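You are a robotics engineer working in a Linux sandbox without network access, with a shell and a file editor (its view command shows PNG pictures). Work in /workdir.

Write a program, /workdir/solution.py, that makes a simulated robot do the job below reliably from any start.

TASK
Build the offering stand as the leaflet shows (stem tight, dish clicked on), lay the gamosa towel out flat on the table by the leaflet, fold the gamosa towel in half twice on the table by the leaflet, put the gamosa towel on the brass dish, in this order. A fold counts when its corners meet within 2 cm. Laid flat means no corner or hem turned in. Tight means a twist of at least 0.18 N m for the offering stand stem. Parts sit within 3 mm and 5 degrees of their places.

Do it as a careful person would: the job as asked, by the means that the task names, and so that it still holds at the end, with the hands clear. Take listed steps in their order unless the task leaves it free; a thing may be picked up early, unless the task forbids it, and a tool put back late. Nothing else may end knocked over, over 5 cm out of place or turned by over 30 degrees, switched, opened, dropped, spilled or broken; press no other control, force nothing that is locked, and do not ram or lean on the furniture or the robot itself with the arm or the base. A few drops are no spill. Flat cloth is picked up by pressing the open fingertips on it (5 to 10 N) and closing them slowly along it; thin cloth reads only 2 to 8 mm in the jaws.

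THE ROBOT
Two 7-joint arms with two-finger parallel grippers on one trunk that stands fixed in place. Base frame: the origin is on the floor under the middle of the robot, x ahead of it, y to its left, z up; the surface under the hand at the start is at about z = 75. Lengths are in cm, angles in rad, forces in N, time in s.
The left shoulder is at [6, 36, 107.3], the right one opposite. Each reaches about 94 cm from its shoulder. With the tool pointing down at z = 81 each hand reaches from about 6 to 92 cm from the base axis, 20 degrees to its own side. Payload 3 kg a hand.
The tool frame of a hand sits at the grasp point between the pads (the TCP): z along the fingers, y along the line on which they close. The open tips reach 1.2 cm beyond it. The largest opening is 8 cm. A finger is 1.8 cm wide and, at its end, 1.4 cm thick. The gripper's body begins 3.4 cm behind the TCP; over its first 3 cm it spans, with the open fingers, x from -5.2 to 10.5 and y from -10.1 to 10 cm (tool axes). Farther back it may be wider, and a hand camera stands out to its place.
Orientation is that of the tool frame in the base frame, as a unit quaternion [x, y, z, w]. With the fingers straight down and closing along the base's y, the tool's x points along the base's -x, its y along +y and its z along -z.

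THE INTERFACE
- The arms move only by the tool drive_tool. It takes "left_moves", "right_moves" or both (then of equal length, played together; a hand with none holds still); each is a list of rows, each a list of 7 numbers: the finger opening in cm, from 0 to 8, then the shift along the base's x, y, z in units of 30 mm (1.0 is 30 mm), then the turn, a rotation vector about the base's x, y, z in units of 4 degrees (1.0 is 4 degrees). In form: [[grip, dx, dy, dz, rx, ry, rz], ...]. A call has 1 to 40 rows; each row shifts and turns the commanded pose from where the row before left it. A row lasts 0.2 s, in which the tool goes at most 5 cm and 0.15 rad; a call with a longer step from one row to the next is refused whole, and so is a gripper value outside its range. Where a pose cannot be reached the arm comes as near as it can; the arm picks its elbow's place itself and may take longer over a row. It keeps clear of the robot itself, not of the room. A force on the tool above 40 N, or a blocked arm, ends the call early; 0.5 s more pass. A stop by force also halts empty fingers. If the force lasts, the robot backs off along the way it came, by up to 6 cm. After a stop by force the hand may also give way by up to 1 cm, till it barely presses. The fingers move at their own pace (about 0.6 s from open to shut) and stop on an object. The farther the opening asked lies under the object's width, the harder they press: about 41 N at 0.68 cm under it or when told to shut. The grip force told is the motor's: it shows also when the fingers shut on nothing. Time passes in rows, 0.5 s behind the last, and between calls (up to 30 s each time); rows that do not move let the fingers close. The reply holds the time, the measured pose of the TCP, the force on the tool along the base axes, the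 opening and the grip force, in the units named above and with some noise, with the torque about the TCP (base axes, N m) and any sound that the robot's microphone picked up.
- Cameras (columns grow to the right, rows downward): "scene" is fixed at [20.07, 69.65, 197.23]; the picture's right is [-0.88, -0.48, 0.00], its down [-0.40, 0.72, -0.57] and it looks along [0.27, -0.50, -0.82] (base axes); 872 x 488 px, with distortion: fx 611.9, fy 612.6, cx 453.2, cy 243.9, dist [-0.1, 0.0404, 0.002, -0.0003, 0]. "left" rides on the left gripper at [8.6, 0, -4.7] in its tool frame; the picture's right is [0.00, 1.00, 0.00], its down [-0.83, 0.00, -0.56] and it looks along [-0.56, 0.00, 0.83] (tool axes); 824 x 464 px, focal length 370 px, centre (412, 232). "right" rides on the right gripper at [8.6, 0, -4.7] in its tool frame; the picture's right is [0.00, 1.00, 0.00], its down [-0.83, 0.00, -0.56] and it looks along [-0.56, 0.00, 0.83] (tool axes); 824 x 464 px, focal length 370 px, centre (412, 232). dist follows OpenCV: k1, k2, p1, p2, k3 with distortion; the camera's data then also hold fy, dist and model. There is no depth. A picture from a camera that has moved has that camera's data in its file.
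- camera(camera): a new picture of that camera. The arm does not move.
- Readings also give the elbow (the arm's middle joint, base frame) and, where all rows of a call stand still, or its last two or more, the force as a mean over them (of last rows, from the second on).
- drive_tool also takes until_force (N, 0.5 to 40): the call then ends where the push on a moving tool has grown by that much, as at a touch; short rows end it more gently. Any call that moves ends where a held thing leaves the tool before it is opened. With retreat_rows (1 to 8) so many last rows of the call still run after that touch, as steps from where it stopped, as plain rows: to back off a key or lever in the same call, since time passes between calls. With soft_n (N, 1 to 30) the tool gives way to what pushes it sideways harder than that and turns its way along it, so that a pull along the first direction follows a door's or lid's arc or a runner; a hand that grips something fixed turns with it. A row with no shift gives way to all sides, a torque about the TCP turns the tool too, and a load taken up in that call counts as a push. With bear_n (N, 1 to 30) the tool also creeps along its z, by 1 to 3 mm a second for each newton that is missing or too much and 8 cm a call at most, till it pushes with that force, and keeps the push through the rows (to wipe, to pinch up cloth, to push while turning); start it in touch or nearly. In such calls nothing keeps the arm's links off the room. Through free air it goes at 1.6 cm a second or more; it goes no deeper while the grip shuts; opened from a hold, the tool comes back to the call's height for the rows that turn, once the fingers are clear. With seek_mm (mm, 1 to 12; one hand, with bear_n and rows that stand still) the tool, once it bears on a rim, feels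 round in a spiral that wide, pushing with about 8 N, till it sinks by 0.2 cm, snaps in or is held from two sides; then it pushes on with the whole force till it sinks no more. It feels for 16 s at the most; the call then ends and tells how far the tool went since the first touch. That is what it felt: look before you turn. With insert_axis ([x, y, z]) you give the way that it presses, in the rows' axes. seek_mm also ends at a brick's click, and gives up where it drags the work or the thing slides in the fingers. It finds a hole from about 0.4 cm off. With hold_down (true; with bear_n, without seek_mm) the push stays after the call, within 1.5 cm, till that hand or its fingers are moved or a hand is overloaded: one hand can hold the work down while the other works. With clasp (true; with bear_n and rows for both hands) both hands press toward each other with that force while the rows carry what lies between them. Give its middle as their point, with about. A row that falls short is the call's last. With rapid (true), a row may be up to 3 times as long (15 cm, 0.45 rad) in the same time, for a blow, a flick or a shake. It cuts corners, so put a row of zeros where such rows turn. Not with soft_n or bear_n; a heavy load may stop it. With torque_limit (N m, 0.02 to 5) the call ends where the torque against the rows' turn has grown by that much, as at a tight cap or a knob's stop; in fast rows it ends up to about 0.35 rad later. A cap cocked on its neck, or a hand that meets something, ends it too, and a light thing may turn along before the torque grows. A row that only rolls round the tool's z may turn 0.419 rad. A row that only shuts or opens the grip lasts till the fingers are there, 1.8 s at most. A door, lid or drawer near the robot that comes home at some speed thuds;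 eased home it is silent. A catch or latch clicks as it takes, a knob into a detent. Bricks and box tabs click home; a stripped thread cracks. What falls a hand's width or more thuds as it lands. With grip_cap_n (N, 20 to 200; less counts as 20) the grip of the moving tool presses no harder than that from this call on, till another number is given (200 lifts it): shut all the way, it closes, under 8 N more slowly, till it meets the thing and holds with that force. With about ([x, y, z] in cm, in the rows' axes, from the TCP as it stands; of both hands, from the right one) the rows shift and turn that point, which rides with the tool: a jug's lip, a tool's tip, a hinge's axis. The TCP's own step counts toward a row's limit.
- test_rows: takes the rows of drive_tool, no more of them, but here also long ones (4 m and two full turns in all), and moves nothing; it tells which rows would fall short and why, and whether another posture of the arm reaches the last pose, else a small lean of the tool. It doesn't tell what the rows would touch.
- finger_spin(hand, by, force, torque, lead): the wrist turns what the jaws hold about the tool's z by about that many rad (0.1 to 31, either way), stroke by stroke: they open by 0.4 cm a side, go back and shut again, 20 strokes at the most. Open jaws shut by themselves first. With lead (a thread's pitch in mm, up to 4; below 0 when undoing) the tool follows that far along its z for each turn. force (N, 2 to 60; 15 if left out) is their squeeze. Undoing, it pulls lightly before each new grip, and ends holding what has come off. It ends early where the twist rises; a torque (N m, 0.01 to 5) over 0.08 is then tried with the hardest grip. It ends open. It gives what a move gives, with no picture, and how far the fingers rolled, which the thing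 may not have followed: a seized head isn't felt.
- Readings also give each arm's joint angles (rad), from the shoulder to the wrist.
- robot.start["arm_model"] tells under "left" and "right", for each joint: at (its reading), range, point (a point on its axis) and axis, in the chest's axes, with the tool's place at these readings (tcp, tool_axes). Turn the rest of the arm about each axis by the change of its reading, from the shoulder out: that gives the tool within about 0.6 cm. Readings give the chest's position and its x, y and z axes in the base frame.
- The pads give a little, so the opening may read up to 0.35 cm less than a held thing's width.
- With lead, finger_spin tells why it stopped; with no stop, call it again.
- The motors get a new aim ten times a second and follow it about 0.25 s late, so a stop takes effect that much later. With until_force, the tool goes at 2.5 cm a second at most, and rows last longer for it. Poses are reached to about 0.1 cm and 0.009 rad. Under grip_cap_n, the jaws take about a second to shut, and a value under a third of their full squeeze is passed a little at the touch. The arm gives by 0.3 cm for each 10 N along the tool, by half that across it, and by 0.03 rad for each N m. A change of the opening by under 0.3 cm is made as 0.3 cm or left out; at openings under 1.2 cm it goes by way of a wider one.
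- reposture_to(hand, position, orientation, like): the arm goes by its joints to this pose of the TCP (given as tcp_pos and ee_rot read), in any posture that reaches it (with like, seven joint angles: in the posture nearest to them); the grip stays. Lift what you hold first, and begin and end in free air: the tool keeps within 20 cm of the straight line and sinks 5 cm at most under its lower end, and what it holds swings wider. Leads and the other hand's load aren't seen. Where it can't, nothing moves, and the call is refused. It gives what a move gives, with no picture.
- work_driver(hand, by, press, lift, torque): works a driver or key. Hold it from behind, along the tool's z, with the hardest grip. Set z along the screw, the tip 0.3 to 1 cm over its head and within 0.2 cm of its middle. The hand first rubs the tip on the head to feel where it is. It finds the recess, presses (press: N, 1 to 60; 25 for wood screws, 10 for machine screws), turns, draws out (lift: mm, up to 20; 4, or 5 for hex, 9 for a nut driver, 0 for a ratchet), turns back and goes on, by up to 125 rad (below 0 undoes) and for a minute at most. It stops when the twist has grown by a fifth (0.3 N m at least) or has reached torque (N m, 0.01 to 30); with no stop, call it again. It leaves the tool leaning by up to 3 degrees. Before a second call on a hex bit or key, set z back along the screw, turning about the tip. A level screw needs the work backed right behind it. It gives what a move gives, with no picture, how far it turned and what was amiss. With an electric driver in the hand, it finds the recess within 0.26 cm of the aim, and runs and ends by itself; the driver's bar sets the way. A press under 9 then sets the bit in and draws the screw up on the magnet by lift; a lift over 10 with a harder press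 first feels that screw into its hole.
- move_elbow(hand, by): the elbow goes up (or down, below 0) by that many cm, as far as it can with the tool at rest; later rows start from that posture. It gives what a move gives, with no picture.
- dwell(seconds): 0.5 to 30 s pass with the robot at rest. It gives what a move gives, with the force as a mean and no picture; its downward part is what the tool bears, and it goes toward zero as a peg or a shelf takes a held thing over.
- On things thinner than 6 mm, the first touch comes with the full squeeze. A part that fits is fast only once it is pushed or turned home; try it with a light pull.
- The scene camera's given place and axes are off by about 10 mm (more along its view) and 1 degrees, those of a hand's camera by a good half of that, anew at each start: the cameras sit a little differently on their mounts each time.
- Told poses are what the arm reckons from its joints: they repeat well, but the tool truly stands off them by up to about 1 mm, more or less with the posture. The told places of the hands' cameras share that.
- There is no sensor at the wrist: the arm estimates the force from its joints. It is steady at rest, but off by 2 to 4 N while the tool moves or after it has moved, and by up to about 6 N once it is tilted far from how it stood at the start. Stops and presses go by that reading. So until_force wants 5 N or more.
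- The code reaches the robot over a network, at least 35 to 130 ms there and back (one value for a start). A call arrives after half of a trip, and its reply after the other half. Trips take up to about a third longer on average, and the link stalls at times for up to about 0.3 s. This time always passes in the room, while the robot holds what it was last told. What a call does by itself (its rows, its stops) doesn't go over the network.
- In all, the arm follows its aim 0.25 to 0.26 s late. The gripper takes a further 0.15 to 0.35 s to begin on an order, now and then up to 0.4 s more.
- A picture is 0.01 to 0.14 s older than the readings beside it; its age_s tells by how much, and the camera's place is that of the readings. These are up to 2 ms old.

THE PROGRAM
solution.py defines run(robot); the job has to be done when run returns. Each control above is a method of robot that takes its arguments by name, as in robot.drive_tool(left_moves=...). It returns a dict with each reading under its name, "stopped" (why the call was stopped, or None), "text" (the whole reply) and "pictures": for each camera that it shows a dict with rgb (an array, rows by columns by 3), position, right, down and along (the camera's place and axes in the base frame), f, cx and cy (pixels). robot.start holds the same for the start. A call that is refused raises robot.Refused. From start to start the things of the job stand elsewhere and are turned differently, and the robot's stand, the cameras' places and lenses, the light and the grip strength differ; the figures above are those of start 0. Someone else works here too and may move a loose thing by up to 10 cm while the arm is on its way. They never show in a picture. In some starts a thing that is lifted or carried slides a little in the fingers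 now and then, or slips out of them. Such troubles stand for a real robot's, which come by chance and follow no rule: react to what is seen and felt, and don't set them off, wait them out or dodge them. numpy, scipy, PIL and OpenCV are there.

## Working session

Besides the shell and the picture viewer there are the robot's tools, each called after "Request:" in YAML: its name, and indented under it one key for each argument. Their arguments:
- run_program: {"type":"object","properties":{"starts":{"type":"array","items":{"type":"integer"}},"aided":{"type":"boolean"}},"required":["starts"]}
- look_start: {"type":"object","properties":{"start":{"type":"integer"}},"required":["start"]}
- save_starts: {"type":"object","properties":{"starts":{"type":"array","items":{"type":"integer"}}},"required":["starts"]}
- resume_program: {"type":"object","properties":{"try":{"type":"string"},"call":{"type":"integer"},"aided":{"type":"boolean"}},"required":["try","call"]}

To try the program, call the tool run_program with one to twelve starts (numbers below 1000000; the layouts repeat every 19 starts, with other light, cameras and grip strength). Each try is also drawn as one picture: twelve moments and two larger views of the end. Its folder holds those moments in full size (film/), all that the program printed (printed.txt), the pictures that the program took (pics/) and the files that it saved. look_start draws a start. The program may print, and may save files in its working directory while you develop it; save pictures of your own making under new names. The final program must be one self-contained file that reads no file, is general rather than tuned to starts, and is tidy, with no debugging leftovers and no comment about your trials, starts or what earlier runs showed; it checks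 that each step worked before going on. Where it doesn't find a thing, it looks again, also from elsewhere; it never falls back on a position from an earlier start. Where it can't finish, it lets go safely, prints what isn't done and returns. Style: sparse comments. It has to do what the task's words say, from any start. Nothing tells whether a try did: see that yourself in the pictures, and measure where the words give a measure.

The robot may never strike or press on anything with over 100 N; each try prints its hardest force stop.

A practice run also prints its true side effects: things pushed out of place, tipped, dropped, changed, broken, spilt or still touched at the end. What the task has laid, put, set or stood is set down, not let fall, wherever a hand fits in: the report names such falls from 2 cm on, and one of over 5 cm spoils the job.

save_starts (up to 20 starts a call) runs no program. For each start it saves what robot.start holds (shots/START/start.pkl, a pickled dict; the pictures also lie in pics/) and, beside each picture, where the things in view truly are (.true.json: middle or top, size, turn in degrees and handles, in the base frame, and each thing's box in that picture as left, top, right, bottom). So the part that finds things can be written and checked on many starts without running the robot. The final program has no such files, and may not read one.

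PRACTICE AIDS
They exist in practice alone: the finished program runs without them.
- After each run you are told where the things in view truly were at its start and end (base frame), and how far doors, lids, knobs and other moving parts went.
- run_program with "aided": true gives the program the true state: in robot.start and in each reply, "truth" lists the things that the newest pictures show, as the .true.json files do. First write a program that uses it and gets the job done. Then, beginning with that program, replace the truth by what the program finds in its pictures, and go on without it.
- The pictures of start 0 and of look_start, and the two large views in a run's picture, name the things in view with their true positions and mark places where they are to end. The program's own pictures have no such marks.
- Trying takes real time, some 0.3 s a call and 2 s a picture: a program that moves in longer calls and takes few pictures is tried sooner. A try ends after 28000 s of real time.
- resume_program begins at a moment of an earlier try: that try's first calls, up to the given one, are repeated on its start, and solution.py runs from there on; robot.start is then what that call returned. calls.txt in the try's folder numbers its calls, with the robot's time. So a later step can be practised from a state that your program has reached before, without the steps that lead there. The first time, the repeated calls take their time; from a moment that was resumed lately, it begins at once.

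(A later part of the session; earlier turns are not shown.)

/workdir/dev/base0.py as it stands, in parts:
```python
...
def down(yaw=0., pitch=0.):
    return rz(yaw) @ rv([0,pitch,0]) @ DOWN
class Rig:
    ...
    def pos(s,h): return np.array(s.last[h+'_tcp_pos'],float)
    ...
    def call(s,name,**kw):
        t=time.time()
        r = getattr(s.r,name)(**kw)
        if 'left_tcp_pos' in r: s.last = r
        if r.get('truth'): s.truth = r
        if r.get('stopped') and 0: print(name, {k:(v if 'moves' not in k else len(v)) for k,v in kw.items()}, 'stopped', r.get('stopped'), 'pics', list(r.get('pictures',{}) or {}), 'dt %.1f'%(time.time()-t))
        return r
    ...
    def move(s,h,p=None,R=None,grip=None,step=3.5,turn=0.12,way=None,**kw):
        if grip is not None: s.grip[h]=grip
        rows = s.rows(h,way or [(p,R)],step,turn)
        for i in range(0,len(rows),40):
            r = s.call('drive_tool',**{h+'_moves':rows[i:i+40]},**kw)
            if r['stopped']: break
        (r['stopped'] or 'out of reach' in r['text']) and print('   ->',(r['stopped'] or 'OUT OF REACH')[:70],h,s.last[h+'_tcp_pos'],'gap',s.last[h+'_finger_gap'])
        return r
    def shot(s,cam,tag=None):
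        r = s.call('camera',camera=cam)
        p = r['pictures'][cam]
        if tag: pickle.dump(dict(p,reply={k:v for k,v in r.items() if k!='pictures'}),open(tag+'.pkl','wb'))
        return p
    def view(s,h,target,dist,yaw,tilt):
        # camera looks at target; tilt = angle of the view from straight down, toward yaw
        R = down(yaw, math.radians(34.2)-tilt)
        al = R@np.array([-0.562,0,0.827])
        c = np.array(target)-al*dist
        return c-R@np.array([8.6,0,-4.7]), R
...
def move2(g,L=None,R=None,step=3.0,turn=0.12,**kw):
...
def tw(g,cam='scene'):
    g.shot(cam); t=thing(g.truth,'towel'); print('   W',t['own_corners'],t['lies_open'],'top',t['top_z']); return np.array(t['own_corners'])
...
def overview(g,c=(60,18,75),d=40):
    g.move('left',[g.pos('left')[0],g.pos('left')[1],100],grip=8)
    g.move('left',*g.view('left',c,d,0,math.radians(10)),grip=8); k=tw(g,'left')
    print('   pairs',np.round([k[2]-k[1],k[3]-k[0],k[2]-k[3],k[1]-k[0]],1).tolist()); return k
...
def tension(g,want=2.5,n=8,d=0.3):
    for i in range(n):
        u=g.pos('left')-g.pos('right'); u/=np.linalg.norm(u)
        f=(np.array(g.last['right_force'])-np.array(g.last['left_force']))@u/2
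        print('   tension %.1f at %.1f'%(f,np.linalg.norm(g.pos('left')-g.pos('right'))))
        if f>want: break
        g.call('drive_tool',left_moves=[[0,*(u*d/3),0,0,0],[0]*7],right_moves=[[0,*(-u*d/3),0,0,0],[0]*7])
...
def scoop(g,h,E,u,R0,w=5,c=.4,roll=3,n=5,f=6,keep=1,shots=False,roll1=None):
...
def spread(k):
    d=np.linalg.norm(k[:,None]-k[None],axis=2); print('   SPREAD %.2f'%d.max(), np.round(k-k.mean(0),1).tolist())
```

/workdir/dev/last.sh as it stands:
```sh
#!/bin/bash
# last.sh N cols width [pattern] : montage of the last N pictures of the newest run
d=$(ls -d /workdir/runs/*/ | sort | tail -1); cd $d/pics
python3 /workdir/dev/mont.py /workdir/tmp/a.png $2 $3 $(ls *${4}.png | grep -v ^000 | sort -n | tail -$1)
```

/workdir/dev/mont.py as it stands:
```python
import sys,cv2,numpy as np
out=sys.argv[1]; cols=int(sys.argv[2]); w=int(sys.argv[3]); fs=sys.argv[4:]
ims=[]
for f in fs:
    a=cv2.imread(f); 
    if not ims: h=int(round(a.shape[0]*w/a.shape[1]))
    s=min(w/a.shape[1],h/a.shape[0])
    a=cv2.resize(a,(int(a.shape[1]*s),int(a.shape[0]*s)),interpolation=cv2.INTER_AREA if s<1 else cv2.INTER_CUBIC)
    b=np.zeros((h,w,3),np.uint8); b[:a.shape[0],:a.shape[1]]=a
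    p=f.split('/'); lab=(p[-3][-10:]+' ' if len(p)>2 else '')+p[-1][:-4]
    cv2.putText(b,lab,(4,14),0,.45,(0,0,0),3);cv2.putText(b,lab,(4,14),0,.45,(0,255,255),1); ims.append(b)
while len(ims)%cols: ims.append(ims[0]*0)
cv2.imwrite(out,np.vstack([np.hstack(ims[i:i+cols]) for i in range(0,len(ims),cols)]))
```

Request:
resume_program:
  try: "033_start2"
  call: 300
  aided: true

```text
start 2: the program ran to its end; ended at 479 s after 35 calls; force stops 0; side effects: none; picture: runs/034_start2/film.png
truly, at the start (base frame, cm): offering stand foot middle [65.0, -30.5, 80.3], turned -90.0 degrees; petal ring middle [48.4, -17.5, 75.6], turned 8.0 degrees; silver collar middle [50.0, -28.1, 76.0], turned 5.0 degrees; offering stand stem middle [49.0, -37.4, 77.4], turned -170.0 degrees; brass dish middle [64.0, -4.0, 76.7], turned -90.0 degrees; gamosa towel middle [57.5, 26.8, 76.9], its own corners [[51.3, 30.7, 76.1], [51.1, 17.8, 78.3], [60.0, 12.0, 76.1], [63.4, 31.8, 75.1]], 28% lying open; table by the leaflet top [64.5, 0.0, 75.0], turned -90.0 degrees; brass dish top [64.0, -4.0, 76.5], turned -90.0 degrees; offering stand leaflet middle [90.0, 0.0, 88.3], turned -90.0 degrees
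truly, at the end (base frame, cm): offering stand foot middle [65.3, -30.2, 80.3], turned -93.0 degrees; petal ring middle [65.3, -30.3, 82.0], turned -1.0 degrees; silver collar middle [65.3, -30.2, 83.6], turned 1.0 degrees; brass dish middle [65.3, -30.2, 91.8], turned -86.0 degrees; gamosa towel middle [65.7, -28.5, 92.3], its own corners [[57.5, -38.1, 91.8], [63.1, -38.0, 92.2], [64.5, -39.9, 92.3], [59.6, -39.3, 92.0]], 29% lying open; table by the leaflet top [64.5, 0.0, 75.0], turned -90.0 degrees; brass dish top [65.3, -30.2, 91.5], turned -86.0 degrees
   W [[49.3, -3.7, 75.1], [50.6, -3.1, 76.2], [50.2, -4.8, 75.6], [50.0, -2.7, 75.3]] 0.26 top 78.6
   SPREAD 2.13 [[-0.7, -0.1, -0.5], [0.6, 0.5, 0.7], [0.2, -1.2, 0.0], [-0.0, 0.9, -0.2]]
   -> stopped in row 7 (right hand): the force on the tool changed by as muc right [56.09, 14.5, 76.46] gap 4.51
   #  | [56.09, 12.25, 76.61] [2.0, 4.5, 5.6] [-0.38, 0.25, -0.01] 0.63 16.1 {'clock': 447.5}
   W [[50.2, -4.6, 75.2], [51.2, -3.6, 76.2], [51.5, -5.8, 75.9], [50.9, -3.6, 75.3]] 0.23 top 80.4
   SPREAD 2.36 [[-0.8, -0.2, -0.5], [0.2, 0.8, 0.5], [0.5, -1.4, 0.2], [-0.1, 0.8, -0.4]]
   W [[49.2, -0.1, 84.0], [54.0, -0.7, 85.7], [55.1, -0.8, 83.3], [51.2, -0.7, 83.8]] 0.06 top 105.2
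   SPREAD 5.98 [[-3.2, 0.5, -0.2], [1.6, -0.1, 1.5], [2.7, -0.2, -0.9], [-1.2, -0.1, -0.4]]
   W [[57.7, -38.3, 96.0], [62.8, -40.1, 97.6], [63.8, -40.3, 95.2], [59.8, -40.1, 95.8]] 0.06 top 117.1
   SPREAD 6.47 [[-3.3, 1.4, -0.2], [1.8, -0.4, 1.4], [2.8, -0.6, -1.0], [-1.2, -0.4, -0.4]]
   W [[57.7, -40.5, 93.1], [62.8, -42.3, 94.7], [63.8, -42.5, 92.3], [59.8, -42.1, 92.9]] 0.06 top 114.3
   SPREAD 6.47 [[-3.3, 1.4, -0.2], [1.8, -0.4, 1.5], [2.8, -0.6, -1.0], [-1.2, -0.2, -0.3]]
   W [[57.5, -39.4, 92.1], [62.9, -41.0, 92.0], [64.1, -42.6, 91.9], [60.0, -41.8, 91.8]] 0.1 top 109.3
   SPREAD 7.34 [[-3.6, 1.8, 0.1], [1.8, 0.2, 0.0], [3.0, -1.4, -0.0], [-1.1, -0.6, -0.2]]
   W [[57.5, -39.5, 91.9], [62.7, -40.7, 92.2], [64.0, -42.5, 92.2], [60.2, -41.9, 91.8]] 0.19 top 102.5
   SPREAD 7.17 [[-3.6, 1.6, -0.1], [1.6, 0.4, 0.2], [2.9, -1.4, 0.2], [-0.9, -0.8, -0.2]]
   W [[57.4, -39.4, 91.8], [62.6, -40.6, 92.3], [63.9, -42.4, 92.3], [59.9, -41.6, 91.7]] 0.25 top 97.5
   SPREAD 7.18 [[-3.6, 1.6, -0.2], [1.6, 0.4, 0.3], [2.9, -1.4, 0.3], [-1.1, -0.6, -0.3]]
   W [[57.4, -39.1, 92.0], [62.9, -39.2, 92.2], [64.4, -41.1, 92.4], [59.6, -40.5, 92.0]] 0.27 top 95.3
   SPREAD 7.29 [[-3.7, 0.9, -0.2], [1.8, 0.8, 0.0], [3.3, -1.1, 0.2], [-1.5, -0.5, -0.2]]
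   W [[57.5, -38.1, 91.8], [63.1, -38.0, 92.2], [64.5, -39.9, 92.3], [59.6, -39.3, 92.0]] 0.29 top 94.6
   SPREAD 7.24 [[-3.7, 0.7, -0.3], [1.9, 0.8, 0.1], [3.3, -1.1, 0.2], [-1.6, -0.5, -0.1]]
   W [[57.5, -38.1, 91.8], [63.1, -38.0, 92.2], [64.5, -39.9, 92.3], [59.6, -39.3, 92.0]] 0.29 top 94.6
   SPREAD 7.24 [[-3.7, 0.7, -0.3], [1.9, 0.8, 0.1], [3.3, -1.1, 0.2], [-1.6, -0.5, -0.1]]
```

```bash
cd /workdir/dev; bash last.sh 9 3 500; cp ../tmp/a.png ../tmp/b.png
cat > e27.py <<'E'
def run(robot):
    g = Rig(robot); g.truth=robot.start
    rad=math.radians; h='left'
    g.move('left',[45,35,110],down(0),grip=8); h='right'
    g.move(h,[50,8,100],down(0)); k=tw(g,h); spread(k)
    g.move(h,[53.5,-2,86],down(0))
    scoop(g,h,(53.5,-4.9),(0,1),down(0),w=5.5,n=5); R=down(0)
    g.move(h,g.pos(h)+[0,0,2],step=1); k=tw(g,h); spread(k)
    g.move(h,way=[([53.5,0,88],R),([53.5,4,97],R),([53.5,6,104],R)],step=1.5); k=tw(g,'scene'); spread(k)
    g.move(h,way=[([56,6,117],R),([62.5,-22,117],R)],step=2); k=tw(g,'scene'); spread(k)
    g.move('left',*g.view('left',(65,-30,98),45,rad(-70),rad(55)))
    g.move(h,way=[([62.5,-19,114],R)],step=1.5); k=tw(g,'left'); spread(k)
    for q in ([62.5,-23,109],[62.5,-30,102],[62.5,-35.5,96],[62.5,-38,93.5]):
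        g.move(h,q,R,step=1.2); k=tw(g,'left'); spread(k)
    for s,d in ((2,-.8),(4,-1),(6,-1.)):
        g.move(h,g.pos(h)+[0,d,0],grip=s,step=.5)
    g.move(h,g.pos(h)+[0,0,8]); k=tw(g,'left'); spread(k)
    g.move(h,*g.view(h,(65,-30,92),30,0,rad(15)),grip=8); k=tw(g,h); spread(k)
E
cat base0.py e27.py > ../solution.py
```

```text
(no output)
```

Request:
resume_program:
  try: "033_start2"
  call: 300
  aided: true

```text
start 2: the program ran to its end; ended at 481 s after 36 calls; force stops 0; side effects: none; picture: runs/035_start2/film.png
truly, at the start (base frame, cm): offering stand foot middle [65.0, -30.5, 80.3], turned -90.0 degrees; petal ring middle [48.4, -17.5, 75.6], turned 8.0 degrees; silver collar middle [50.0, -28.1, 76.0], turned 5.0 degrees; offering stand stem middle [49.0, -37.4, 77.4], turned -170.0 degrees; brass dish middle [64.0, -4.0, 76.7], turned -90.0 degrees; gamosa towel middle [57.5, 26.8, 76.9], its own corners [[51.3, 30.7, 76.1], [51.1, 17.8, 78.3], [60.0, 12.0, 76.1], [63.4, 31.8, 75.1]], 28% lying open; table by the leaflet top [64.5, 0.0, 75.0], turned -90.0 degrees; brass dish top [64.0, -4.0, 76.5], turned -90.0 degrees; offering stand leaflet middle [90.0, 0.0, 88.3], turned -90.0 degrees
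truly, at the end (base frame, cm): offering stand foot middle [65.3, -31.2, 80.3], turned -93.0 degrees; petal ring middle [65.3, -31.3, 82.0], turned -1.0 degrees; silver collar middle [65.3, -31.2, 83.6], turned 1.0 degrees; brass dish middle [65.3, -31.2, 91.8], turned -87.0 degrees; gamosa towel middle [64.1, -31.8, 92.2], its own corners [[57.8, -40.4, 92.3], [58.4, -41.5, 92.2], [59.5, -42.8, 91.7], [57.8, -40.4, 92.5]], 26% lying open; table by the leaflet top [64.5, 0.0, 75.0], turned -90.0 degrees; brass dish top [65.3, -31.2, 91.5], turned -87.0 degrees
   W [[49.3, -3.7, 75.1], [50.6, -3.1, 76.2], [50.2, -4.8, 75.6], [50.0, -2.7, 75.3]] 0.26 top 78.6
   SPREAD 2.13 [[-0.7, -0.1, -0.5], [0.6, 0.5, 0.7], [0.2, -1.2, 0.0], [-0.0, 0.9, -0.2]]
   -> stopped in row 6 (right hand): the force on the tool changed by as muc right [53.53, -2.56, 76.51] gap 5.51
   #  | [53.52, 0.05, 76.68] [1.6, -0.5, 5.3] [-0.06, 0.05, 0.03] 0.44 9.9 {'clock': 450.1}
   W [[50.1, -0.5, 78.7], [49.5, -0.2, 80.4], [51.9, -2.0, 78.6], [50.4, 0.5, 78.9]] 0.22 top 81.1
   SPREAD 3.50 [[-0.4, 0.1, -0.5], [-1.0, 0.4, 1.2], [1.4, -1.4, -0.6], [-0.1, 1.0, -0.2]]
   W [[50.0, 5.2, 103.7], [49.6, 7.0, 105.7], [52.0, 3.9, 104.2], [50.5, 6.6, 104.0]] 0.08 top 105.8
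   SPREAD 4.20 [[-0.5, -0.5, -0.7], [-0.9, 1.3, 1.3], [1.5, -1.8, -0.2], [-0.0, 0.9, -0.4]]
   W [[58.7, -22.8, 116.7], [58.3, -21.1, 118.7], [60.7, -24.1, 117.2], [59.2, -21.4, 117.0]] 0.07 top 118.9
   SPREAD 4.12 [[-0.5, -0.4, -0.7], [-0.9, 1.2, 1.3], [1.5, -1.8, -0.2], [-0.0, 1.0, -0.4]]
   W [[58.8, -19.6, 113.8], [58.4, -18.0, 115.7], [60.8, -21.0, 114.2], [59.4, -18.3, 114.1]] 0.07 top 115.9
   SPREAD 4.12 [[-0.6, -0.4, -0.6], [-1.0, 1.2, 1.3], [1.4, -1.8, -0.2], [0.0, 0.9, -0.3]]
   W [[58.9, -23.8, 108.7], [58.5, -22.2, 110.7], [60.9, -25.1, 109.2], [59.5, -22.4, 109.0]] 0.1 top 110.8
   SPREAD 4.05 [[-0.6, -0.4, -0.7], [-1.0, 1.2, 1.3], [1.4, -1.7, -0.2], [0.0, 1.0, -0.4]]
   W [[58.9, -30.7, 101.8], [58.4, -29.3, 103.7], [60.9, -32.2, 102.2], [59.5, -29.4, 102.0]] 0.16 top 104.0
   SPREAD 4.11 [[-0.5, -0.3, -0.6], [-1.0, 1.1, 1.3], [1.5, -1.8, -0.2], [0.1, 1.0, -0.4]]
   W [[59.0, -36.2, 96.1], [58.4, -35.4, 97.8], [60.8, -37.6, 96.1], [59.1, -35.9, 96.5]] 0.22 top 97.8
   SPREAD 3.67 [[-0.3, 0.1, -0.5], [-0.9, 0.9, 1.2], [1.5, -1.3, -0.5], [-0.2, 0.4, -0.1]]
   W [[59.1, -38.9, 93.9], [58.7, -39.0, 95.3], [60.9, -40.0, 93.8], [59.1, -38.9, 94.1]] 0.23 top 95.4
   SPREAD 2.84 [[-0.4, 0.3, -0.4], [-0.8, 0.2, 1.0], [1.4, -0.8, -0.5], [-0.4, 0.3, -0.2]]
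   W [[57.8, -40.4, 92.3], [58.4, -41.5, 92.2], [59.5, -42.8, 91.7], [57.8, -40.4, 92.5]] 0.26 top 94.9
   SPREAD 3.05 [[-0.6, 0.9, 0.1], [0.0, -0.2, 0.0], [1.1, -1.5, -0.5], [-0.6, 0.9, 0.3]]
   W [[57.8, -40.4, 92.3], [58.4, -41.5, 92.2], [59.5, -42.8, 91.7], [57.8, -40.4, 92.5]] 0.26 top 94.9
   SPREAD 3.05 [[-0.6, 0.9, 0.1], [0.0, -0.2, 0.0], [1.1, -1.5, -0.5], [-0.6, 0.9, 0.3]]
```

```bash
cd /workdir/dev; bash last.sh 12 4 450
```

```text
(no output)
```

View /workdir/tmp/a.png

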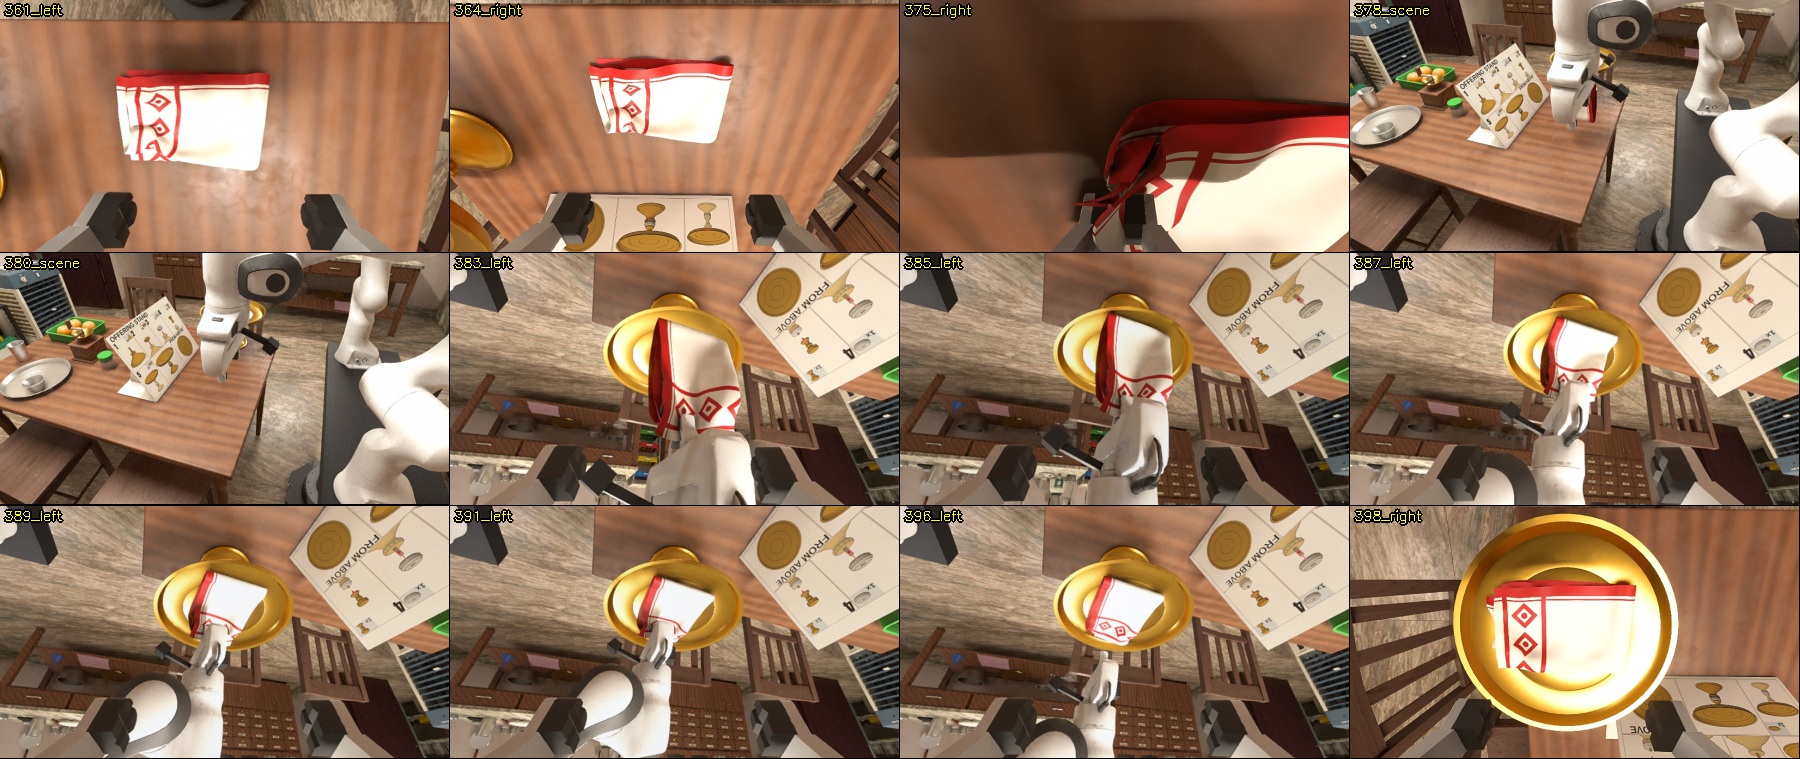

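```bash
cd /workdir/dev
cat >> base0.py <<'E'
def rows2(g,dl,dr,gl,gr,n=1,rest=0):
    return dict(left_moves=[[float(x) for x in (gl,*(np.array(dl)/3/n),0,0,0)]]*n+[[float(gl),0,0,0,0,0,0]]*rest, right_moves=[[float(x) for x in (gr,*(np.array(dr)/3/n),0,0,0)]]*n+[[float(gr),0,0,0,0,0,0]]*rest)
def unit(v): v=np.array(v,float); return v/np.linalg.norm(v)
def corners(k):
    # near-right, near-left, far-left, far-right
    c=k[:,:2].mean(0); o=np.argsort(np.arctan2(k[:,1]-c[1],k[:,0]-c[0])); return [o[0],o[3],o[2],o[1]]
E
cat > e28.py <<'E'
def run(robot):
    g = Rig(robot); g.truth=robot.start
    rad=math.radians
    g.move('right',[45,-25,110],down(0),grip=8)
    g.move('left',*g.view('left',(59,18,75),40,0,rad(10)),grip=8); k=tw(g,'left')
    nr,nl,fl,fr=k[corners(k)][:,:2]; print(nr,nl,fl,fr)
    e=unit(fl-fr); u=np.array([-e[1],e[0]]); a=math.atan2(e[1],e[0])-math.pi/2
    RL,RR=down(a-rad(90)),down(a+rad(90))
    IN=4.0
    g.move('left',[66,34,95],RL); g.move('right',[60,2,105],RR); g.move('right',[66,2,95],RR)
    scoop(g,'left',fl-e*IN,u,RL,w=3.6,n=4); tw(g,'left')
    scoop(g,'right',fr+e*IN,u,RR,w=3.6,n=4); tw(g,'right')
    al,ar=g.pos('left')[:2],g.pos('right')[:2]
    move2(g,[([*al,78.5],RL)],[([*ar,78.5],RR)],step=1); tw(g,'left'); g.shot('right')
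    e2=unit(nl-nr); u2=np.array([e2[1],-e2[0]]); m=(nl+nr)/2+u2*3.0; d=np.linalg.norm(al-ar)/2
    bl,br=m+e2*d,m-e2*d
    def pose(a,b,t,R):
        s=(1-math.cos(t*math.pi))/2
        return [*(a+(b-a)*s),78.3+8*math.sin(t*math.pi)], R
    for ts in ((.1,.2,.3,.4,.5),(.6,.7,.8,.9,1)):
        move2(g,[pose(al,bl,t,RL) for t in ts],[pose(ar,br,t,RR) for t in ts],step=1.5); tw(g,'left'); g.shot('right')
    move2(g,[([*bl,76.9],RL)],[([*br,76.9],RR)],step=.5); tw(g,'left'); g.shot('right')
    for s,dd in ((2,.8),(4,1),(7,1.5)):
        v=[*(-u2*dd),0]; g.call('drive_tool',**rows2(g,v,v,s,s,2,1)); tw(g,'left'); g.shot('right')
    g.grip['left']=g.grip['right']=7
    move2(g,[([*g.pos('left')[:2],90],RL)],[([*g.pos('right')[:2],90],RR)]); tw(g,'left'); g.shot('right')
    g.move('right',[45,-5,110],down(0),grip=8)
    overview(g,(55,18,75),35)
E
cat base0.py e28.py > ../solution.py
```

```text
(no output)
```

Request:
resume_program:
  try: "019_start2"
  call: 220
  aided: true

```text
start 2: the program ran to its end; ended at 397 s after 50 calls; force stops 0; side effects: none; picture: runs/036_start2/film.png
truly, at the start (base frame, cm): offering stand foot middle [65.0, -30.5, 80.3], turned -90.0 degrees; petal ring middle [48.4, -17.5, 75.6], turned 8.0 degrees; silver collar middle [50.0, -28.1, 76.0], turned 5.0 degrees; offering stand stem middle [49.0, -37.4, 77.4], turned -170.0 degrees; brass dish middle [64.0, -4.0, 76.7], turned -90.0 degrees; gamosa towel middle [57.5, 26.8, 76.9], its own corners [[51.3, 30.7, 76.1], [51.1, 17.8, 78.3], [60.0, 12.0, 76.1], [63.4, 31.8, 75.1]], 28% lying open; table by the leaflet top [64.5, 0.0, 75.0], turned -90.0 degrees; brass dish top [64.0, -4.0, 76.5], turned -90.0 degrees; offering stand leaflet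 middle [90.0, 0.0, 88.3], turned -90.0 degrees
truly, at the end (base frame, cm): offering stand foot middle [65.3, -31.2, 80.3], turned -93.0 degrees; petal ring middle [65.3, -31.3, 82.0], turned -1.0 degrees; silver collar middle [65.3, -31.2, 83.6], turned 1.0 degrees; brass dish middle [65.3, -31.2, 91.8], turned -87.0 degrees; gamosa towel middle [59.3, 17.9, 75.2], its own corners [[71.9, -2.1, 75.1], [71.3, 38.0, 75.1], [46.4, 37.8, 75.2], [46.9, -2.9, 75.1]], 94% lying open; table by the leaflet top [64.5, 0.0, 75.0], turned -90.0 degrees; brass dish top [65.3, -31.2, 91.5], turned -87.0 degrees; offering stand leaflet middle [90.0, 0.0, 88.3], turned -90.0 degrees
   W [[72.7, -3.5, 75.1], [72.1, 38.0, 75.1], [46.1, 36.8, 75.3], [46.5, -2.4, 75.1]] 0.98 top 76.6
[46.5 -2.4] [46.1 36.8] [72.1 38. ] [72.7 -3.5]
   -> stopped in row 7 (left hand): the force on the tool changed by as much left [70.79, 34.09, 76.33] gap 3.59
   #  | [69.17, 33.94, 76.33] [-3.1, -0.2, 7.4] [0.15, -0.02, 0.11] 0.0 29.1 {'clock': 363.1}
   W [[73.4, -2.4, 75.1], [70.2, 38.0, 75.4], [46.5, 37.8, 75.2], [46.9, -2.6, 75.1]] 0.94 top 77.0
   -> stopped in row 7 (right hand): the force on the tool changed by as muc right [71.26, 0.48, 76.47] gap 3.63
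   #  | [69.55, 0.46, 76.39] [2.3, 1.2, 4.5] [0.06, 0.17, 0.01] 0.0 32.5 {'clock': 374.2}
   W [[70.1, -2.4, 75.1], [70.2, 38.0, 75.3], [46.5, 37.8, 75.2], [46.9, -2.6, 75.1]] 0.9 top 76.9
   =>   [69.18, 33.97, 78.47] [-2.2, 0.5, -0.5] 0.0 [69.53, 0.51, 78.25] [1.0, 1.2, 1.6] 0.0
   W [[71.9, -2.1, 75.1], [71.2, 38.0, 75.1], [46.5, 37.8, 75.2], [46.9, -2.6, 75.1]] 0.93 top 76.8
   =>   [59.2, 33.89, 86.25] [-2.1, 1.4, -1.1] 0.0 [59.43, 0.45, 86.22] [0.7, 0.7, 1.0] 0.0
   W [[71.9, -2.1, 75.1], [71.2, 38.0, 75.1], [46.5, 37.8, 75.2], [46.9, -2.6, 75.1]] 0.93 top 76.8
   =>   [49.07, 33.95, 78.33] [-2.1, -0.3, 0.5] 0.0 [49.57, 0.47, 78.4] [2.2, 1.1, 1.6] 0.0
   W [[71.9, -2.1, 75.1], [71.2, 38.0, 75.1], [46.5, 37.8, 75.2], [46.9, -2.6, 75.1]] 0.93 top 76.8
   =>   [49.14, 33.97, 76.9] [-2.7, -0.5, -0.1] 0.0 [49.46, 0.53, 76.9] [0.2, 1.8, -0.2] 0.0
   W [[71.9, -2.1, 75.1], [71.2, 38.0, 75.1], [46.5, 37.8, 75.2], [46.9, -2.8, 75.1]] 0.93 top 76.8
   W [[71.9, -2.1, 75.1], [71.2, 38.0, 75.1], [46.5, 37.8, 75.2], [46.9, -2.9, 75.1]] 0.94 top 76.8
   W [[71.9, -2.1, 75.1], [71.3, 38.0, 75.1], [46.3, 37.8, 75.2], [46.9, -2.9, 75.1]] 0.94 top 76.7
   W [[71.9, -2.1, 75.1], [71.3, 38.0, 75.1], [46.4, 37.8, 75.2], [46.9, -2.9, 75.1]] 0.94 top 76.7
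   =>   [45.9, 33.95, 90.0] [-1.3, -0.1, -0.1] 6.99 [46.16, 0.5, 89.96] [2.3, 0.4, 0.8] 6.99
   W [[71.9, -2.1, 75.1], [71.3, 38.0, 75.1], [46.4, 37.8, 75.2], [46.9, -2.9, 75.1]] 0.94 top 76.7
   W [[71.9, -2.1, 75.1], [71.3, 38.0, 75.1], [46.4, 37.8, 75.2], [46.9, -2.9, 75.1]] 0.94 top 76.7
   pairs [[-24.9, -0.2, 0.1], [-25.0, -0.8, 0.0], [-0.5, 40.7, 0.1], [-0.6, 40.1, 0.0]]
```

```bash
cd /workdir/runs/036_start2/pics; ls | grep png | head -8; python3 /workdir/dev/mont.py /workdir/tmp/a.png 3 600 $(ls *.png | sort -n | sed -n '1,6p'); cd ..; head -c 1500 calls.txt; ls film; ls ../019_start2/film ../019_start2/pics | head -40
```

```text
273_left.png
276_left.png
288_left.png
296_right.png
298_left.png
299_right.png
301_left.png
302_right.png
1 1.8 s drive_tool
2 1.9 s camera
3 3.9 s drive_tool
4 4.6 s drive_tool
5 6.3 s drive_tool
6 6.4 s camera
7 7.8 s drive_tool
8 7.8 s camera
9 9.8 s drive_tool
10 10.6 s drive_tool
11 10.6 s camera
12 14.1 s drive_tool
13 14.2 s camera
14 15.4 s drive_tool
15 16.6 s drive_tool
16 16.6 s camera
17 18.2 s drive_tool
18 18.3 s camera
19 20.2 s drive_tool
20 21.0 s drive_tool
21 22.2 s drive_tool
22 22.3 s camera
23 23.6 s drive_tool
24 23.8 s camera
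25 25.6 s drive_tool
26 26.3 s drive_tool
27 26.4 s camera
28 29.6 s drive_tool
29 29.6 s camera
30 30.8 s drive_tool
31 32.0 s drive_tool
32 32.1 s camera
33 34.8 s drive_tool
34 38.8 s drive_tool
35 40.7 s drive_tool
36 40.8 s camera
37 42.2 s drive_tool
38 44.0 s drive_tool
39 44.1 s camera
40 45.3 s drive_tool
41 45.3 s camera
42 48.5 s drive_tool
43 48.6 s camera
44 48.7 s camera
45 49.9 s drive_tool
46 51.9 s drive_tool
47 51.9 s camera
48 52.0 s camera
49 53.0 s drive_tool
50 54.0 s drive_tool
51 55.1 s drive_tool
52 58.5 s drive_tool
53 58.6 s camera
54 59.8 s drive_tool
55 60.7 s drive_tool
56 62.9 s drive_tool
57 64.7 s drive_tool
58 66.7 s drive_tool
59 69.1 s drive_tool
60 69.8 s drive_tool
61 69.9 s camera
62 72.2 s drive_tool
63 72.4 s camera
64 74.0 s drive_tool
65 75.5 s drive_tool
66 77.9 s drive_tool
67 78.0 s camera
68 78.8 s drive_tool
69 80.5 s drive_tool
70 87.3 s drive_tool
71 87.4 s camera
72 89.0 s drive_tool
73 92.1 s drive_tool
74 92.2 s camera
75 93.0 s drive_tool
76 94.8 s drive_tool
77 98.8 s drive_tool
700_342s.png
01_342s.png
02_360s.png
03_360s.png
04_360s.png
05_360s.png
06_382s.png
07_382s.png
08_382s.png
09_382s.png
10_397s.png
11_397s.png
../019_start2/film:
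00_274s.png
01_288s.png
02_303s.png
03_314s.png
04_317s.png
05_318s.png
06_318s.png
07_319s.png
08_320s.png
09_323s.png
10_326s.png
11_342s.png

../019_start2/pics:
227_right.json
227_right.png
233_right.json
233_right.png
240_right.json
240_right.png
247_right.json
247_right.png
249_scene.json
249_scene.png
251_scene.json
251_scene.png
253_scene.json
253_scene.png
255_scene.json
255_scene.png
257_scene.json
257_scene.png
259_scene.json
259_scene.png
261_scene.json
261_scene.png
262_left.json
262_left.png
263_right.json
```

View /workdir/tmp/a.png

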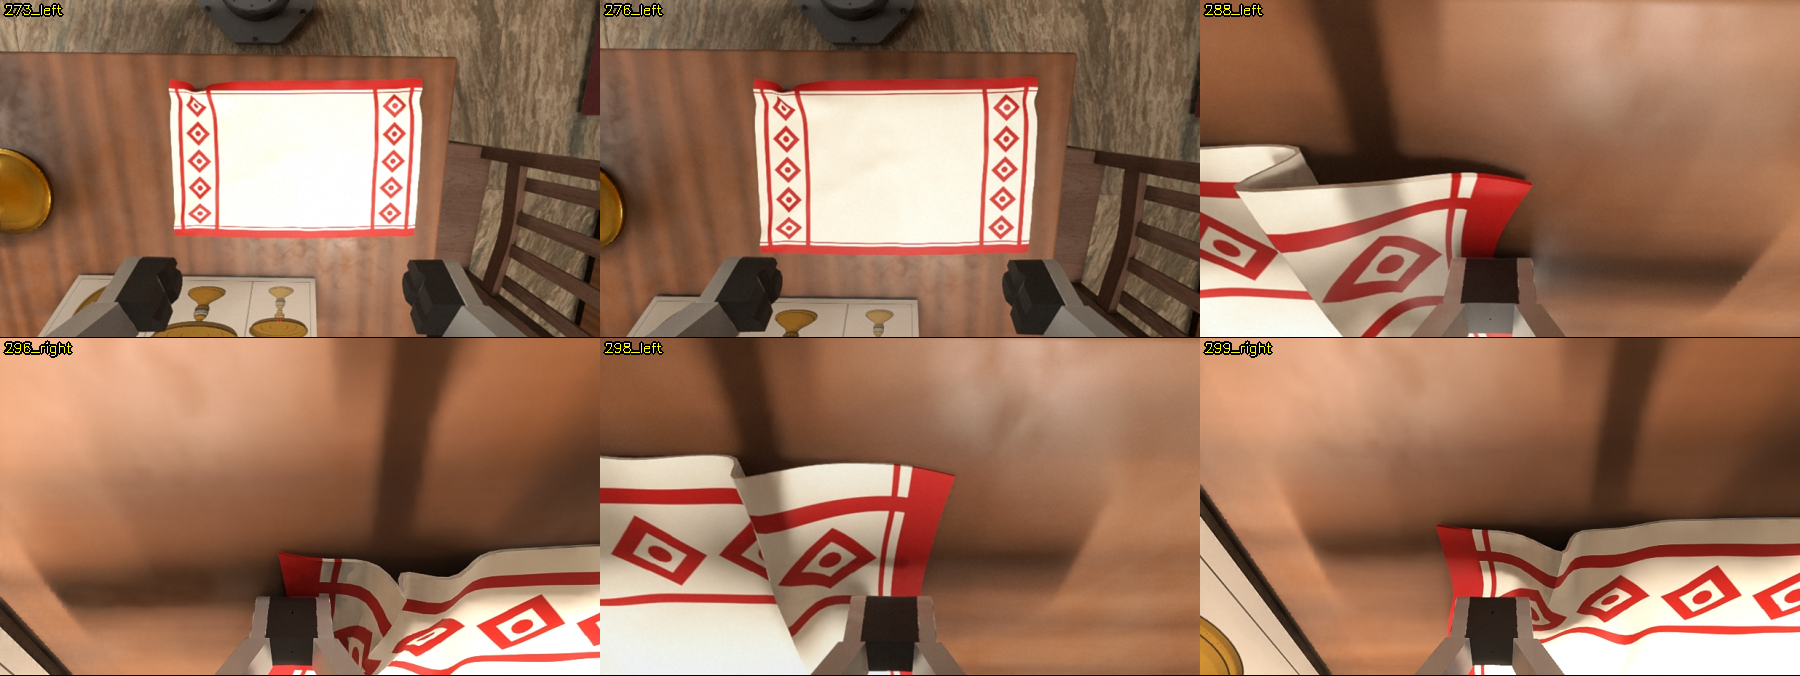

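```bash
cd /workdir/dev
sed -i 's/w=3.6,n=4)/w=3.6,n=4,roll=0.7)/g' e28.py; sed -i "s/^    rad=math.radians$/    rad=math.radians; g.shot('scene'); tr(g,'foot')/" e28.py
cat base0.py e28.py > ../solution.py
```

```text
(no output)
```

Request:
resume_program:
  try: "019_start2"
  call: 220
  aided: true

```text
start 2: the program ran to its end; ended at 399 s after 51 calls; force stops 0; side effects: none; picture: runs/037_start2/film.png
truly, at the start (base frame, cm): offering stand foot middle [65.0, -30.5, 80.3], turned -90.0 degrees; petal ring middle [48.4, -17.5, 75.6], turned 8.0 degrees; silver collar middle [50.0, -28.1, 76.0], turned 5.0 degrees; offering stand stem middle [49.0, -37.4, 77.4], turned -170.0 degrees; brass dish middle [64.0, -4.0, 76.7], turned -90.0 degrees; gamosa towel middle [57.5, 26.8, 76.9], its own corners [[51.3, 30.7, 76.1], [51.1, 17.8, 78.3], [60.0, 12.0, 76.1], [63.4, 31.8, 75.1]], 28% lying open; table by the leaflet top [64.5, 0.0, 75.0], turned -90.0 degrees; brass dish top [64.0, -4.0, 76.5], turned -90.0 degrees; offering stand leaflet middle [90.0, 0.0, 88.3], turned -90.0 degrees
truly, at the end (base frame, cm): offering stand foot middle [65.3, -31.2, 80.3], turned -93.0 degrees; petal ring middle [65.3, -31.3, 82.0], turned -1.0 degrees; silver collar middle [65.3, -31.2, 83.6], turned 1.0 degrees; brass dish middle [65.3, -31.2, 91.8], turned -87.0 degrees; gamosa towel middle [51.6, 17.4, 75.4], its own corners [[49.6, -2.9, 75.4], [51.3, 37.5, 75.6], [45.1, 37.0, 75.1], [46.8, -3.3, 75.1]], 44% lying open; table by the leaflet top [64.5, 0.0, 75.0], turned -90.0 degrees; brass dish top [65.3, -31.2, 91.5], turned -87.0 degrees; offering stand leaflet middle [90.0, 0.0, 88.3], turned -90.0 degrees
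   T foot [65.3, -31.2, 80.3] -93.0 0 [75.0, 85.7]
   W [[72.7, -3.5, 75.1], [72.1, 38.0, 75.1], [46.1, 36.8, 75.3], [46.5, -2.4, 75.1]] 0.98 top 76.6
[46.5 -2.4] [46.1 36.8] [72.1 38. ] [72.7 -3.5]
   -> stopped in row 7 (left hand): the force on the tool changed by as much left [70.78, 34.04, 76.35] gap 3.59
   #  | [69.11, 33.94, 76.33] [-1.6, -0.1, 6.9] [0.14, -0.02, 0.03] 0.22 42.0 {'clock': 363.0}
   W [[72.9, -3.4, 75.1], [69.6, 37.5, 75.1], [46.3, 37.2, 75.2], [46.5, -2.4, 75.1]] 0.95 top 76.6
   -> stopped in row 7 (right hand): the force on the tool changed by as muc right [71.27, 0.49, 76.33] gap 3.63
   #  | [69.56, 0.51, 76.36] [3.6, 1.7, 6.7] [-0.09, 0.2, 0.05] 0.22 42.0 {'clock': 375.6}
   W [[69.7, -3.2, 75.2], [69.6, 37.5, 75.1], [46.3, 37.2, 75.2], [46.8, -2.8, 75.1]] 0.91 top 76.7
   =>   [69.13, 33.94, 78.51] [-1.7, 0.0, 0.1] 0.22 [69.52, 0.49, 78.2] [2.0, 1.0, 0.8] 0.22
   W [[69.4, -3.2, 77.0], [69.6, 37.6, 77.3], [46.3, 37.2, 75.2], [46.8, -2.8, 75.1]] 0.91 top 78.8
   =>   [59.1, 33.96, 86.24] [-2.1, -0.3, -0.3] 0.22 [59.5, 0.49, 86.32] [3.3, 1.1, 0.4] 0.22
   W [[59.0, -3.1, 85.1], [59.6, 37.6, 85.0], [46.4, 37.2, 75.3], [46.9, -2.8, 75.1]] 0.54 top 86.7
   =>   [49.08, 33.82, 78.26] [-2.6, -0.3, 0.0] 0.22 [49.42, 0.57, 78.3] [0.7, 1.5, 0.4] 0.22
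   W [[49.3, -3.1, 77.1], [49.6, 37.5, 77.1], [46.3, 37.1, 75.2], [47.0, -3.3, 75.1]] 0.43 top 78.6
   =>   [49.25, 34.07, 76.92] [-2.1, 0.1, 0.0] 0.22 [49.55, 0.53, 76.88] [1.9, 0.2, 1.3] 0.22
   W [[49.6, -3.2, 75.7], [49.7, 37.7, 75.8], [45.3, 37.1, 75.1], [46.9, -3.3, 75.1]] 0.44 top 77.4
   W [[50.3, -3.0, 75.5], [50.4, 37.6, 75.9], [45.1, 37.1, 75.1], [46.8, -3.3, 75.1]] 0.44 top 77.4
   W [[50.4, -2.9, 75.5], [50.4, 37.5, 75.9], [45.1, 37.1, 75.1], [46.7, -3.3, 75.1]] 0.44 top 77.5
   W [[49.5, -3.0, 75.4], [50.3, 37.5, 75.9], [45.1, 37.0, 75.1], [46.8, -3.3, 75.1]] 0.44 top 77.5
   =>   [45.95, 33.99, 89.98] [-1.0, 1.0, -0.8] 7.03 [46.21, 0.44, 90.02] [1.1, 0.5, 0.1] 7.03
   W [[49.6, -2.9, 75.4], [51.3, 37.5, 75.6], [45.1, 37.0, 75.1], [46.8, -3.3, 75.1]] 0.44 top 77.2
   W [[49.6, -2.9, 75.4], [51.3, 37.5, 75.6], [45.1, 37.0, 75.1], [46.8, -3.3, 75.1]] 0.44 top 77.2
   pairs [[-6.2, -0.5, -0.5], [-2.8, -0.4, -0.3], [-1.7, 40.3, 0.0], [1.7, 40.4, 0.2]]
```

```bash
cd /workdir/dev; bash last.sh 20 4 450
```

```text
(no output)
```

View /workdir/tmp/a.png

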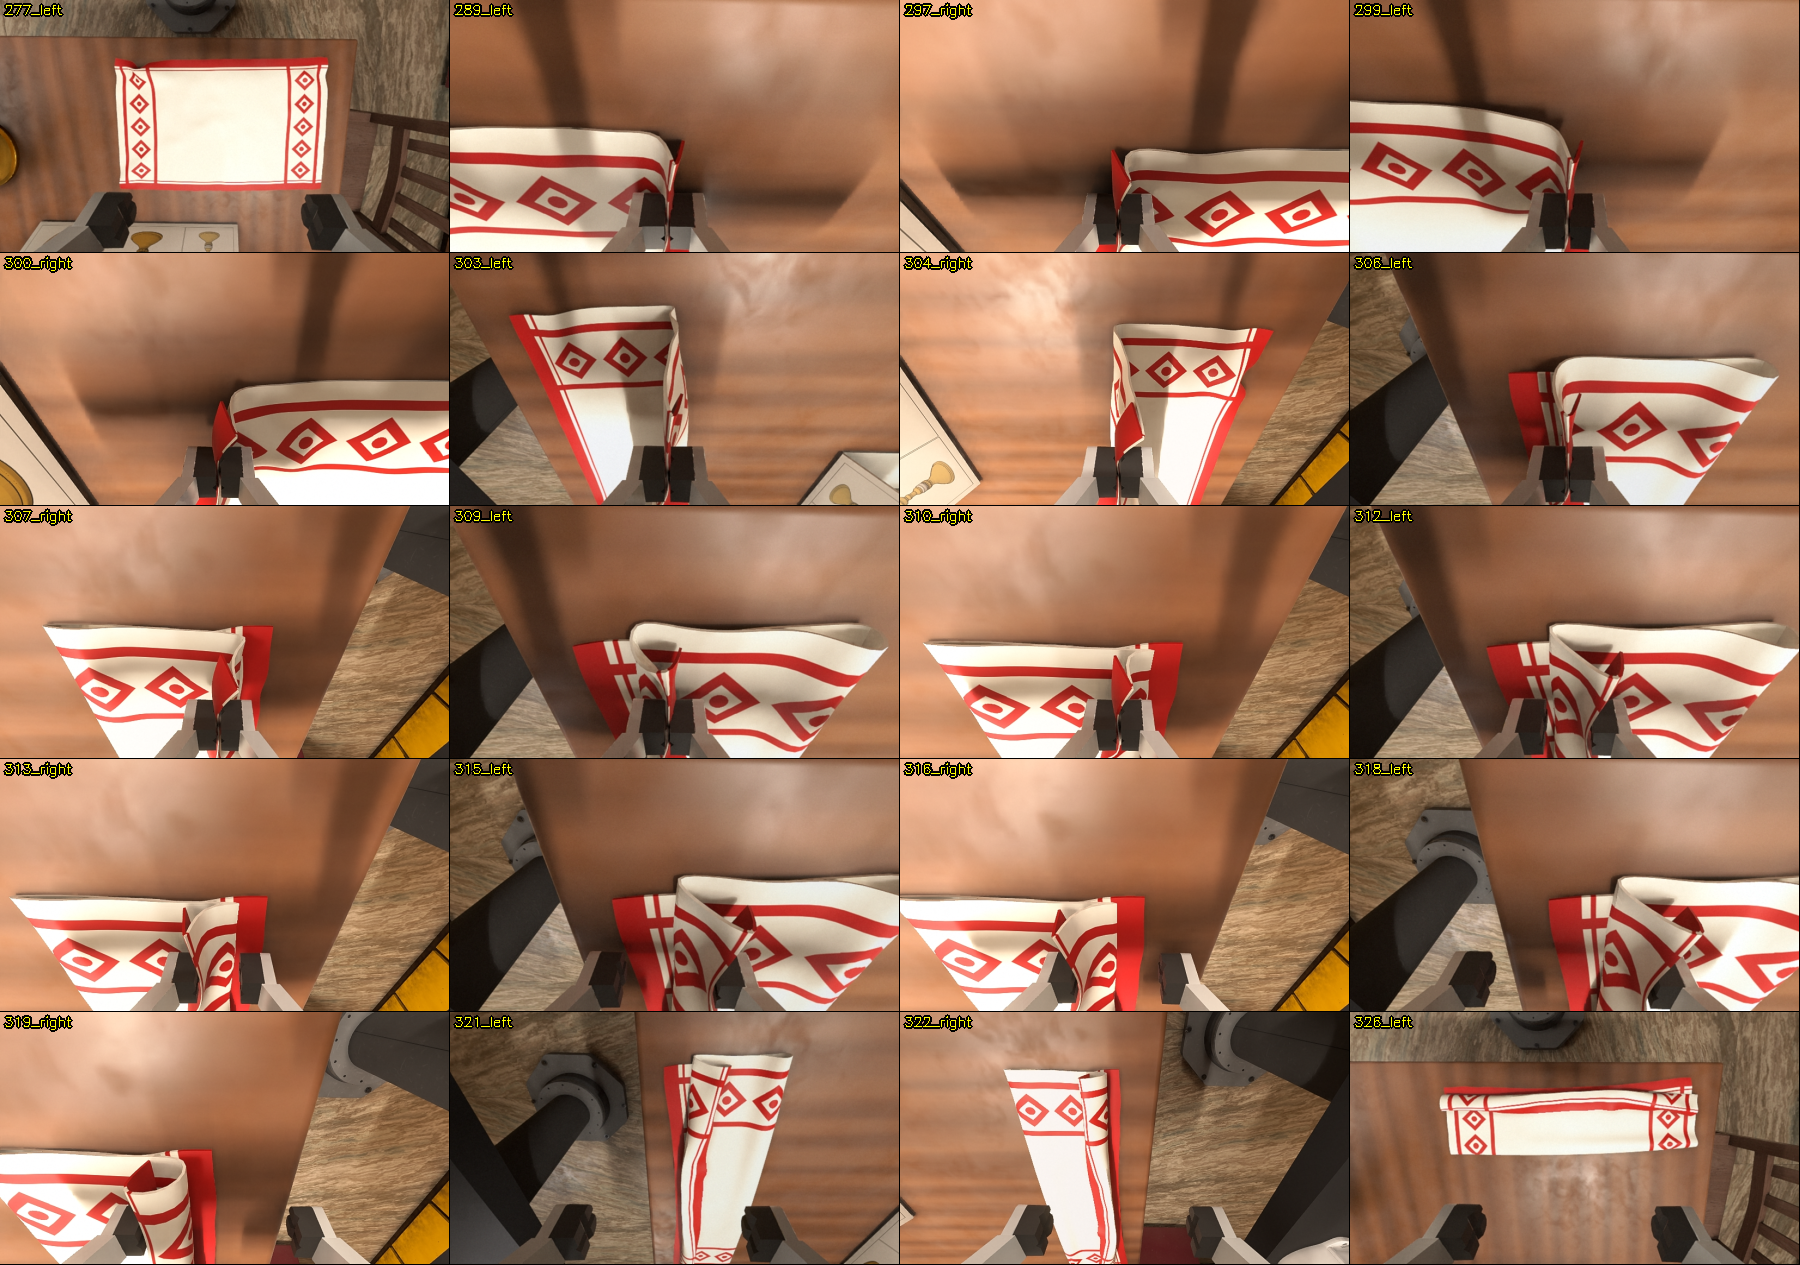

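```bash
cd /workdir/dev
cat > e29.py <<'E'
def run(robot):
    g = Rig(robot); g.truth=robot.start
    rad=math.radians
    g.move('right',[45,-25,110],down(0),grip=8)
    g.move('left',*g.view('left',(59,18,75),40,0,rad(10)),grip=8); k=tw(g,'left')
    idx=corners(k); nr,nl,fl,fr=k[idx][:,:2]
    e=unit(nl-nr); u=np.array([e[1],-e[0]]); a=math.atan2(e[1],e[0])-math.pi/2
    RL,RR=down(a-rad(90)),down(a+rad(90))
    IN=4.0
    g.move('left',[48,34,95],RL); g.move('right',[48,2,105],RR); g.move('right',[48,2,95],RR)
    scoop(g,'left',nl-e*IN,u,RL,w=3.6,n=4,roll=.7); tw(g,'left')
    scoop(g,'right',nr+e*(IN-1),u,RR,w=3.6,n=4,roll=.7); tw(g,'right')
    al,ar=g.pos('left')[:2],g.pos('right')[:2]
    move2(g,[([*al,78.5],RL)],[([*ar,78.5],RR)],step=1); tw(g,'left'); g.shot('right')
    tension(g,2.0); al,ar=g.pos('left')[:2],g.pos('right')[:2]
    def go(pts,step=2):
        move2(g,[([x,al[1],z],RL) for x,z in pts],[([x,ar[1],z],RR) for x,z in pts],step=step); k=tw(g,'left'); g.shot('right'); return k
    go([(52,88),(52,97),(46,103)])
    tension(g,2.0); al,ar=g.pos('left')[:2],g.pos('right')[:2]
    go([(44,103),(46,100),(54,95),(65,86)],1.5)
    k=go([(62,87),(58,86.5),(54,83.5)],1.5)
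    nl,nr=k[idx[2],:2],k[idx[3],:2]
    e2=unit(nl-nr); u2=np.array([e2[1],-e2[0]]); m=(nl+nr)/2+u2*3.2; d=np.linalg.norm(al-ar)/2
    top=(k[idx[0],:2]+k[idx[1],:2])/2-(al+ar)/2; m-=e2*(top@e2)
    bl,br=m+e2*d,m-e2*d
    move2(g,[([*bl,79],RL)],[([*br,79],RR)],step=1); tw(g,'left'); g.shot('right')
    move2(g,[([*bl,76.6],RL)],[([*br,76.6],RR)],step=.5); tw(g,'left'); g.shot('right')
    for s,dd in ((2,.9),(4,1),(7,1.5)):
        v=[*(-u2*dd),0]; g.call('drive_tool',**rows2(g,v,v,s,s,2,1)); tw(g,'left'); g.shot('right')
    g.grip['left']=g.grip['right']=7
    move2(g,[([*g.pos('left')[:2],90],RL)],[([*g.pos('right')[:2],90],RR)]); tw(g,'left'); g.shot('right')
    g.move('right',[45,-5,110],down(0),grip=8)
    overview(g,(55,18,75),35)
E
cat base0.py e29.py > ../solution.py
```

```text
(no output)
```

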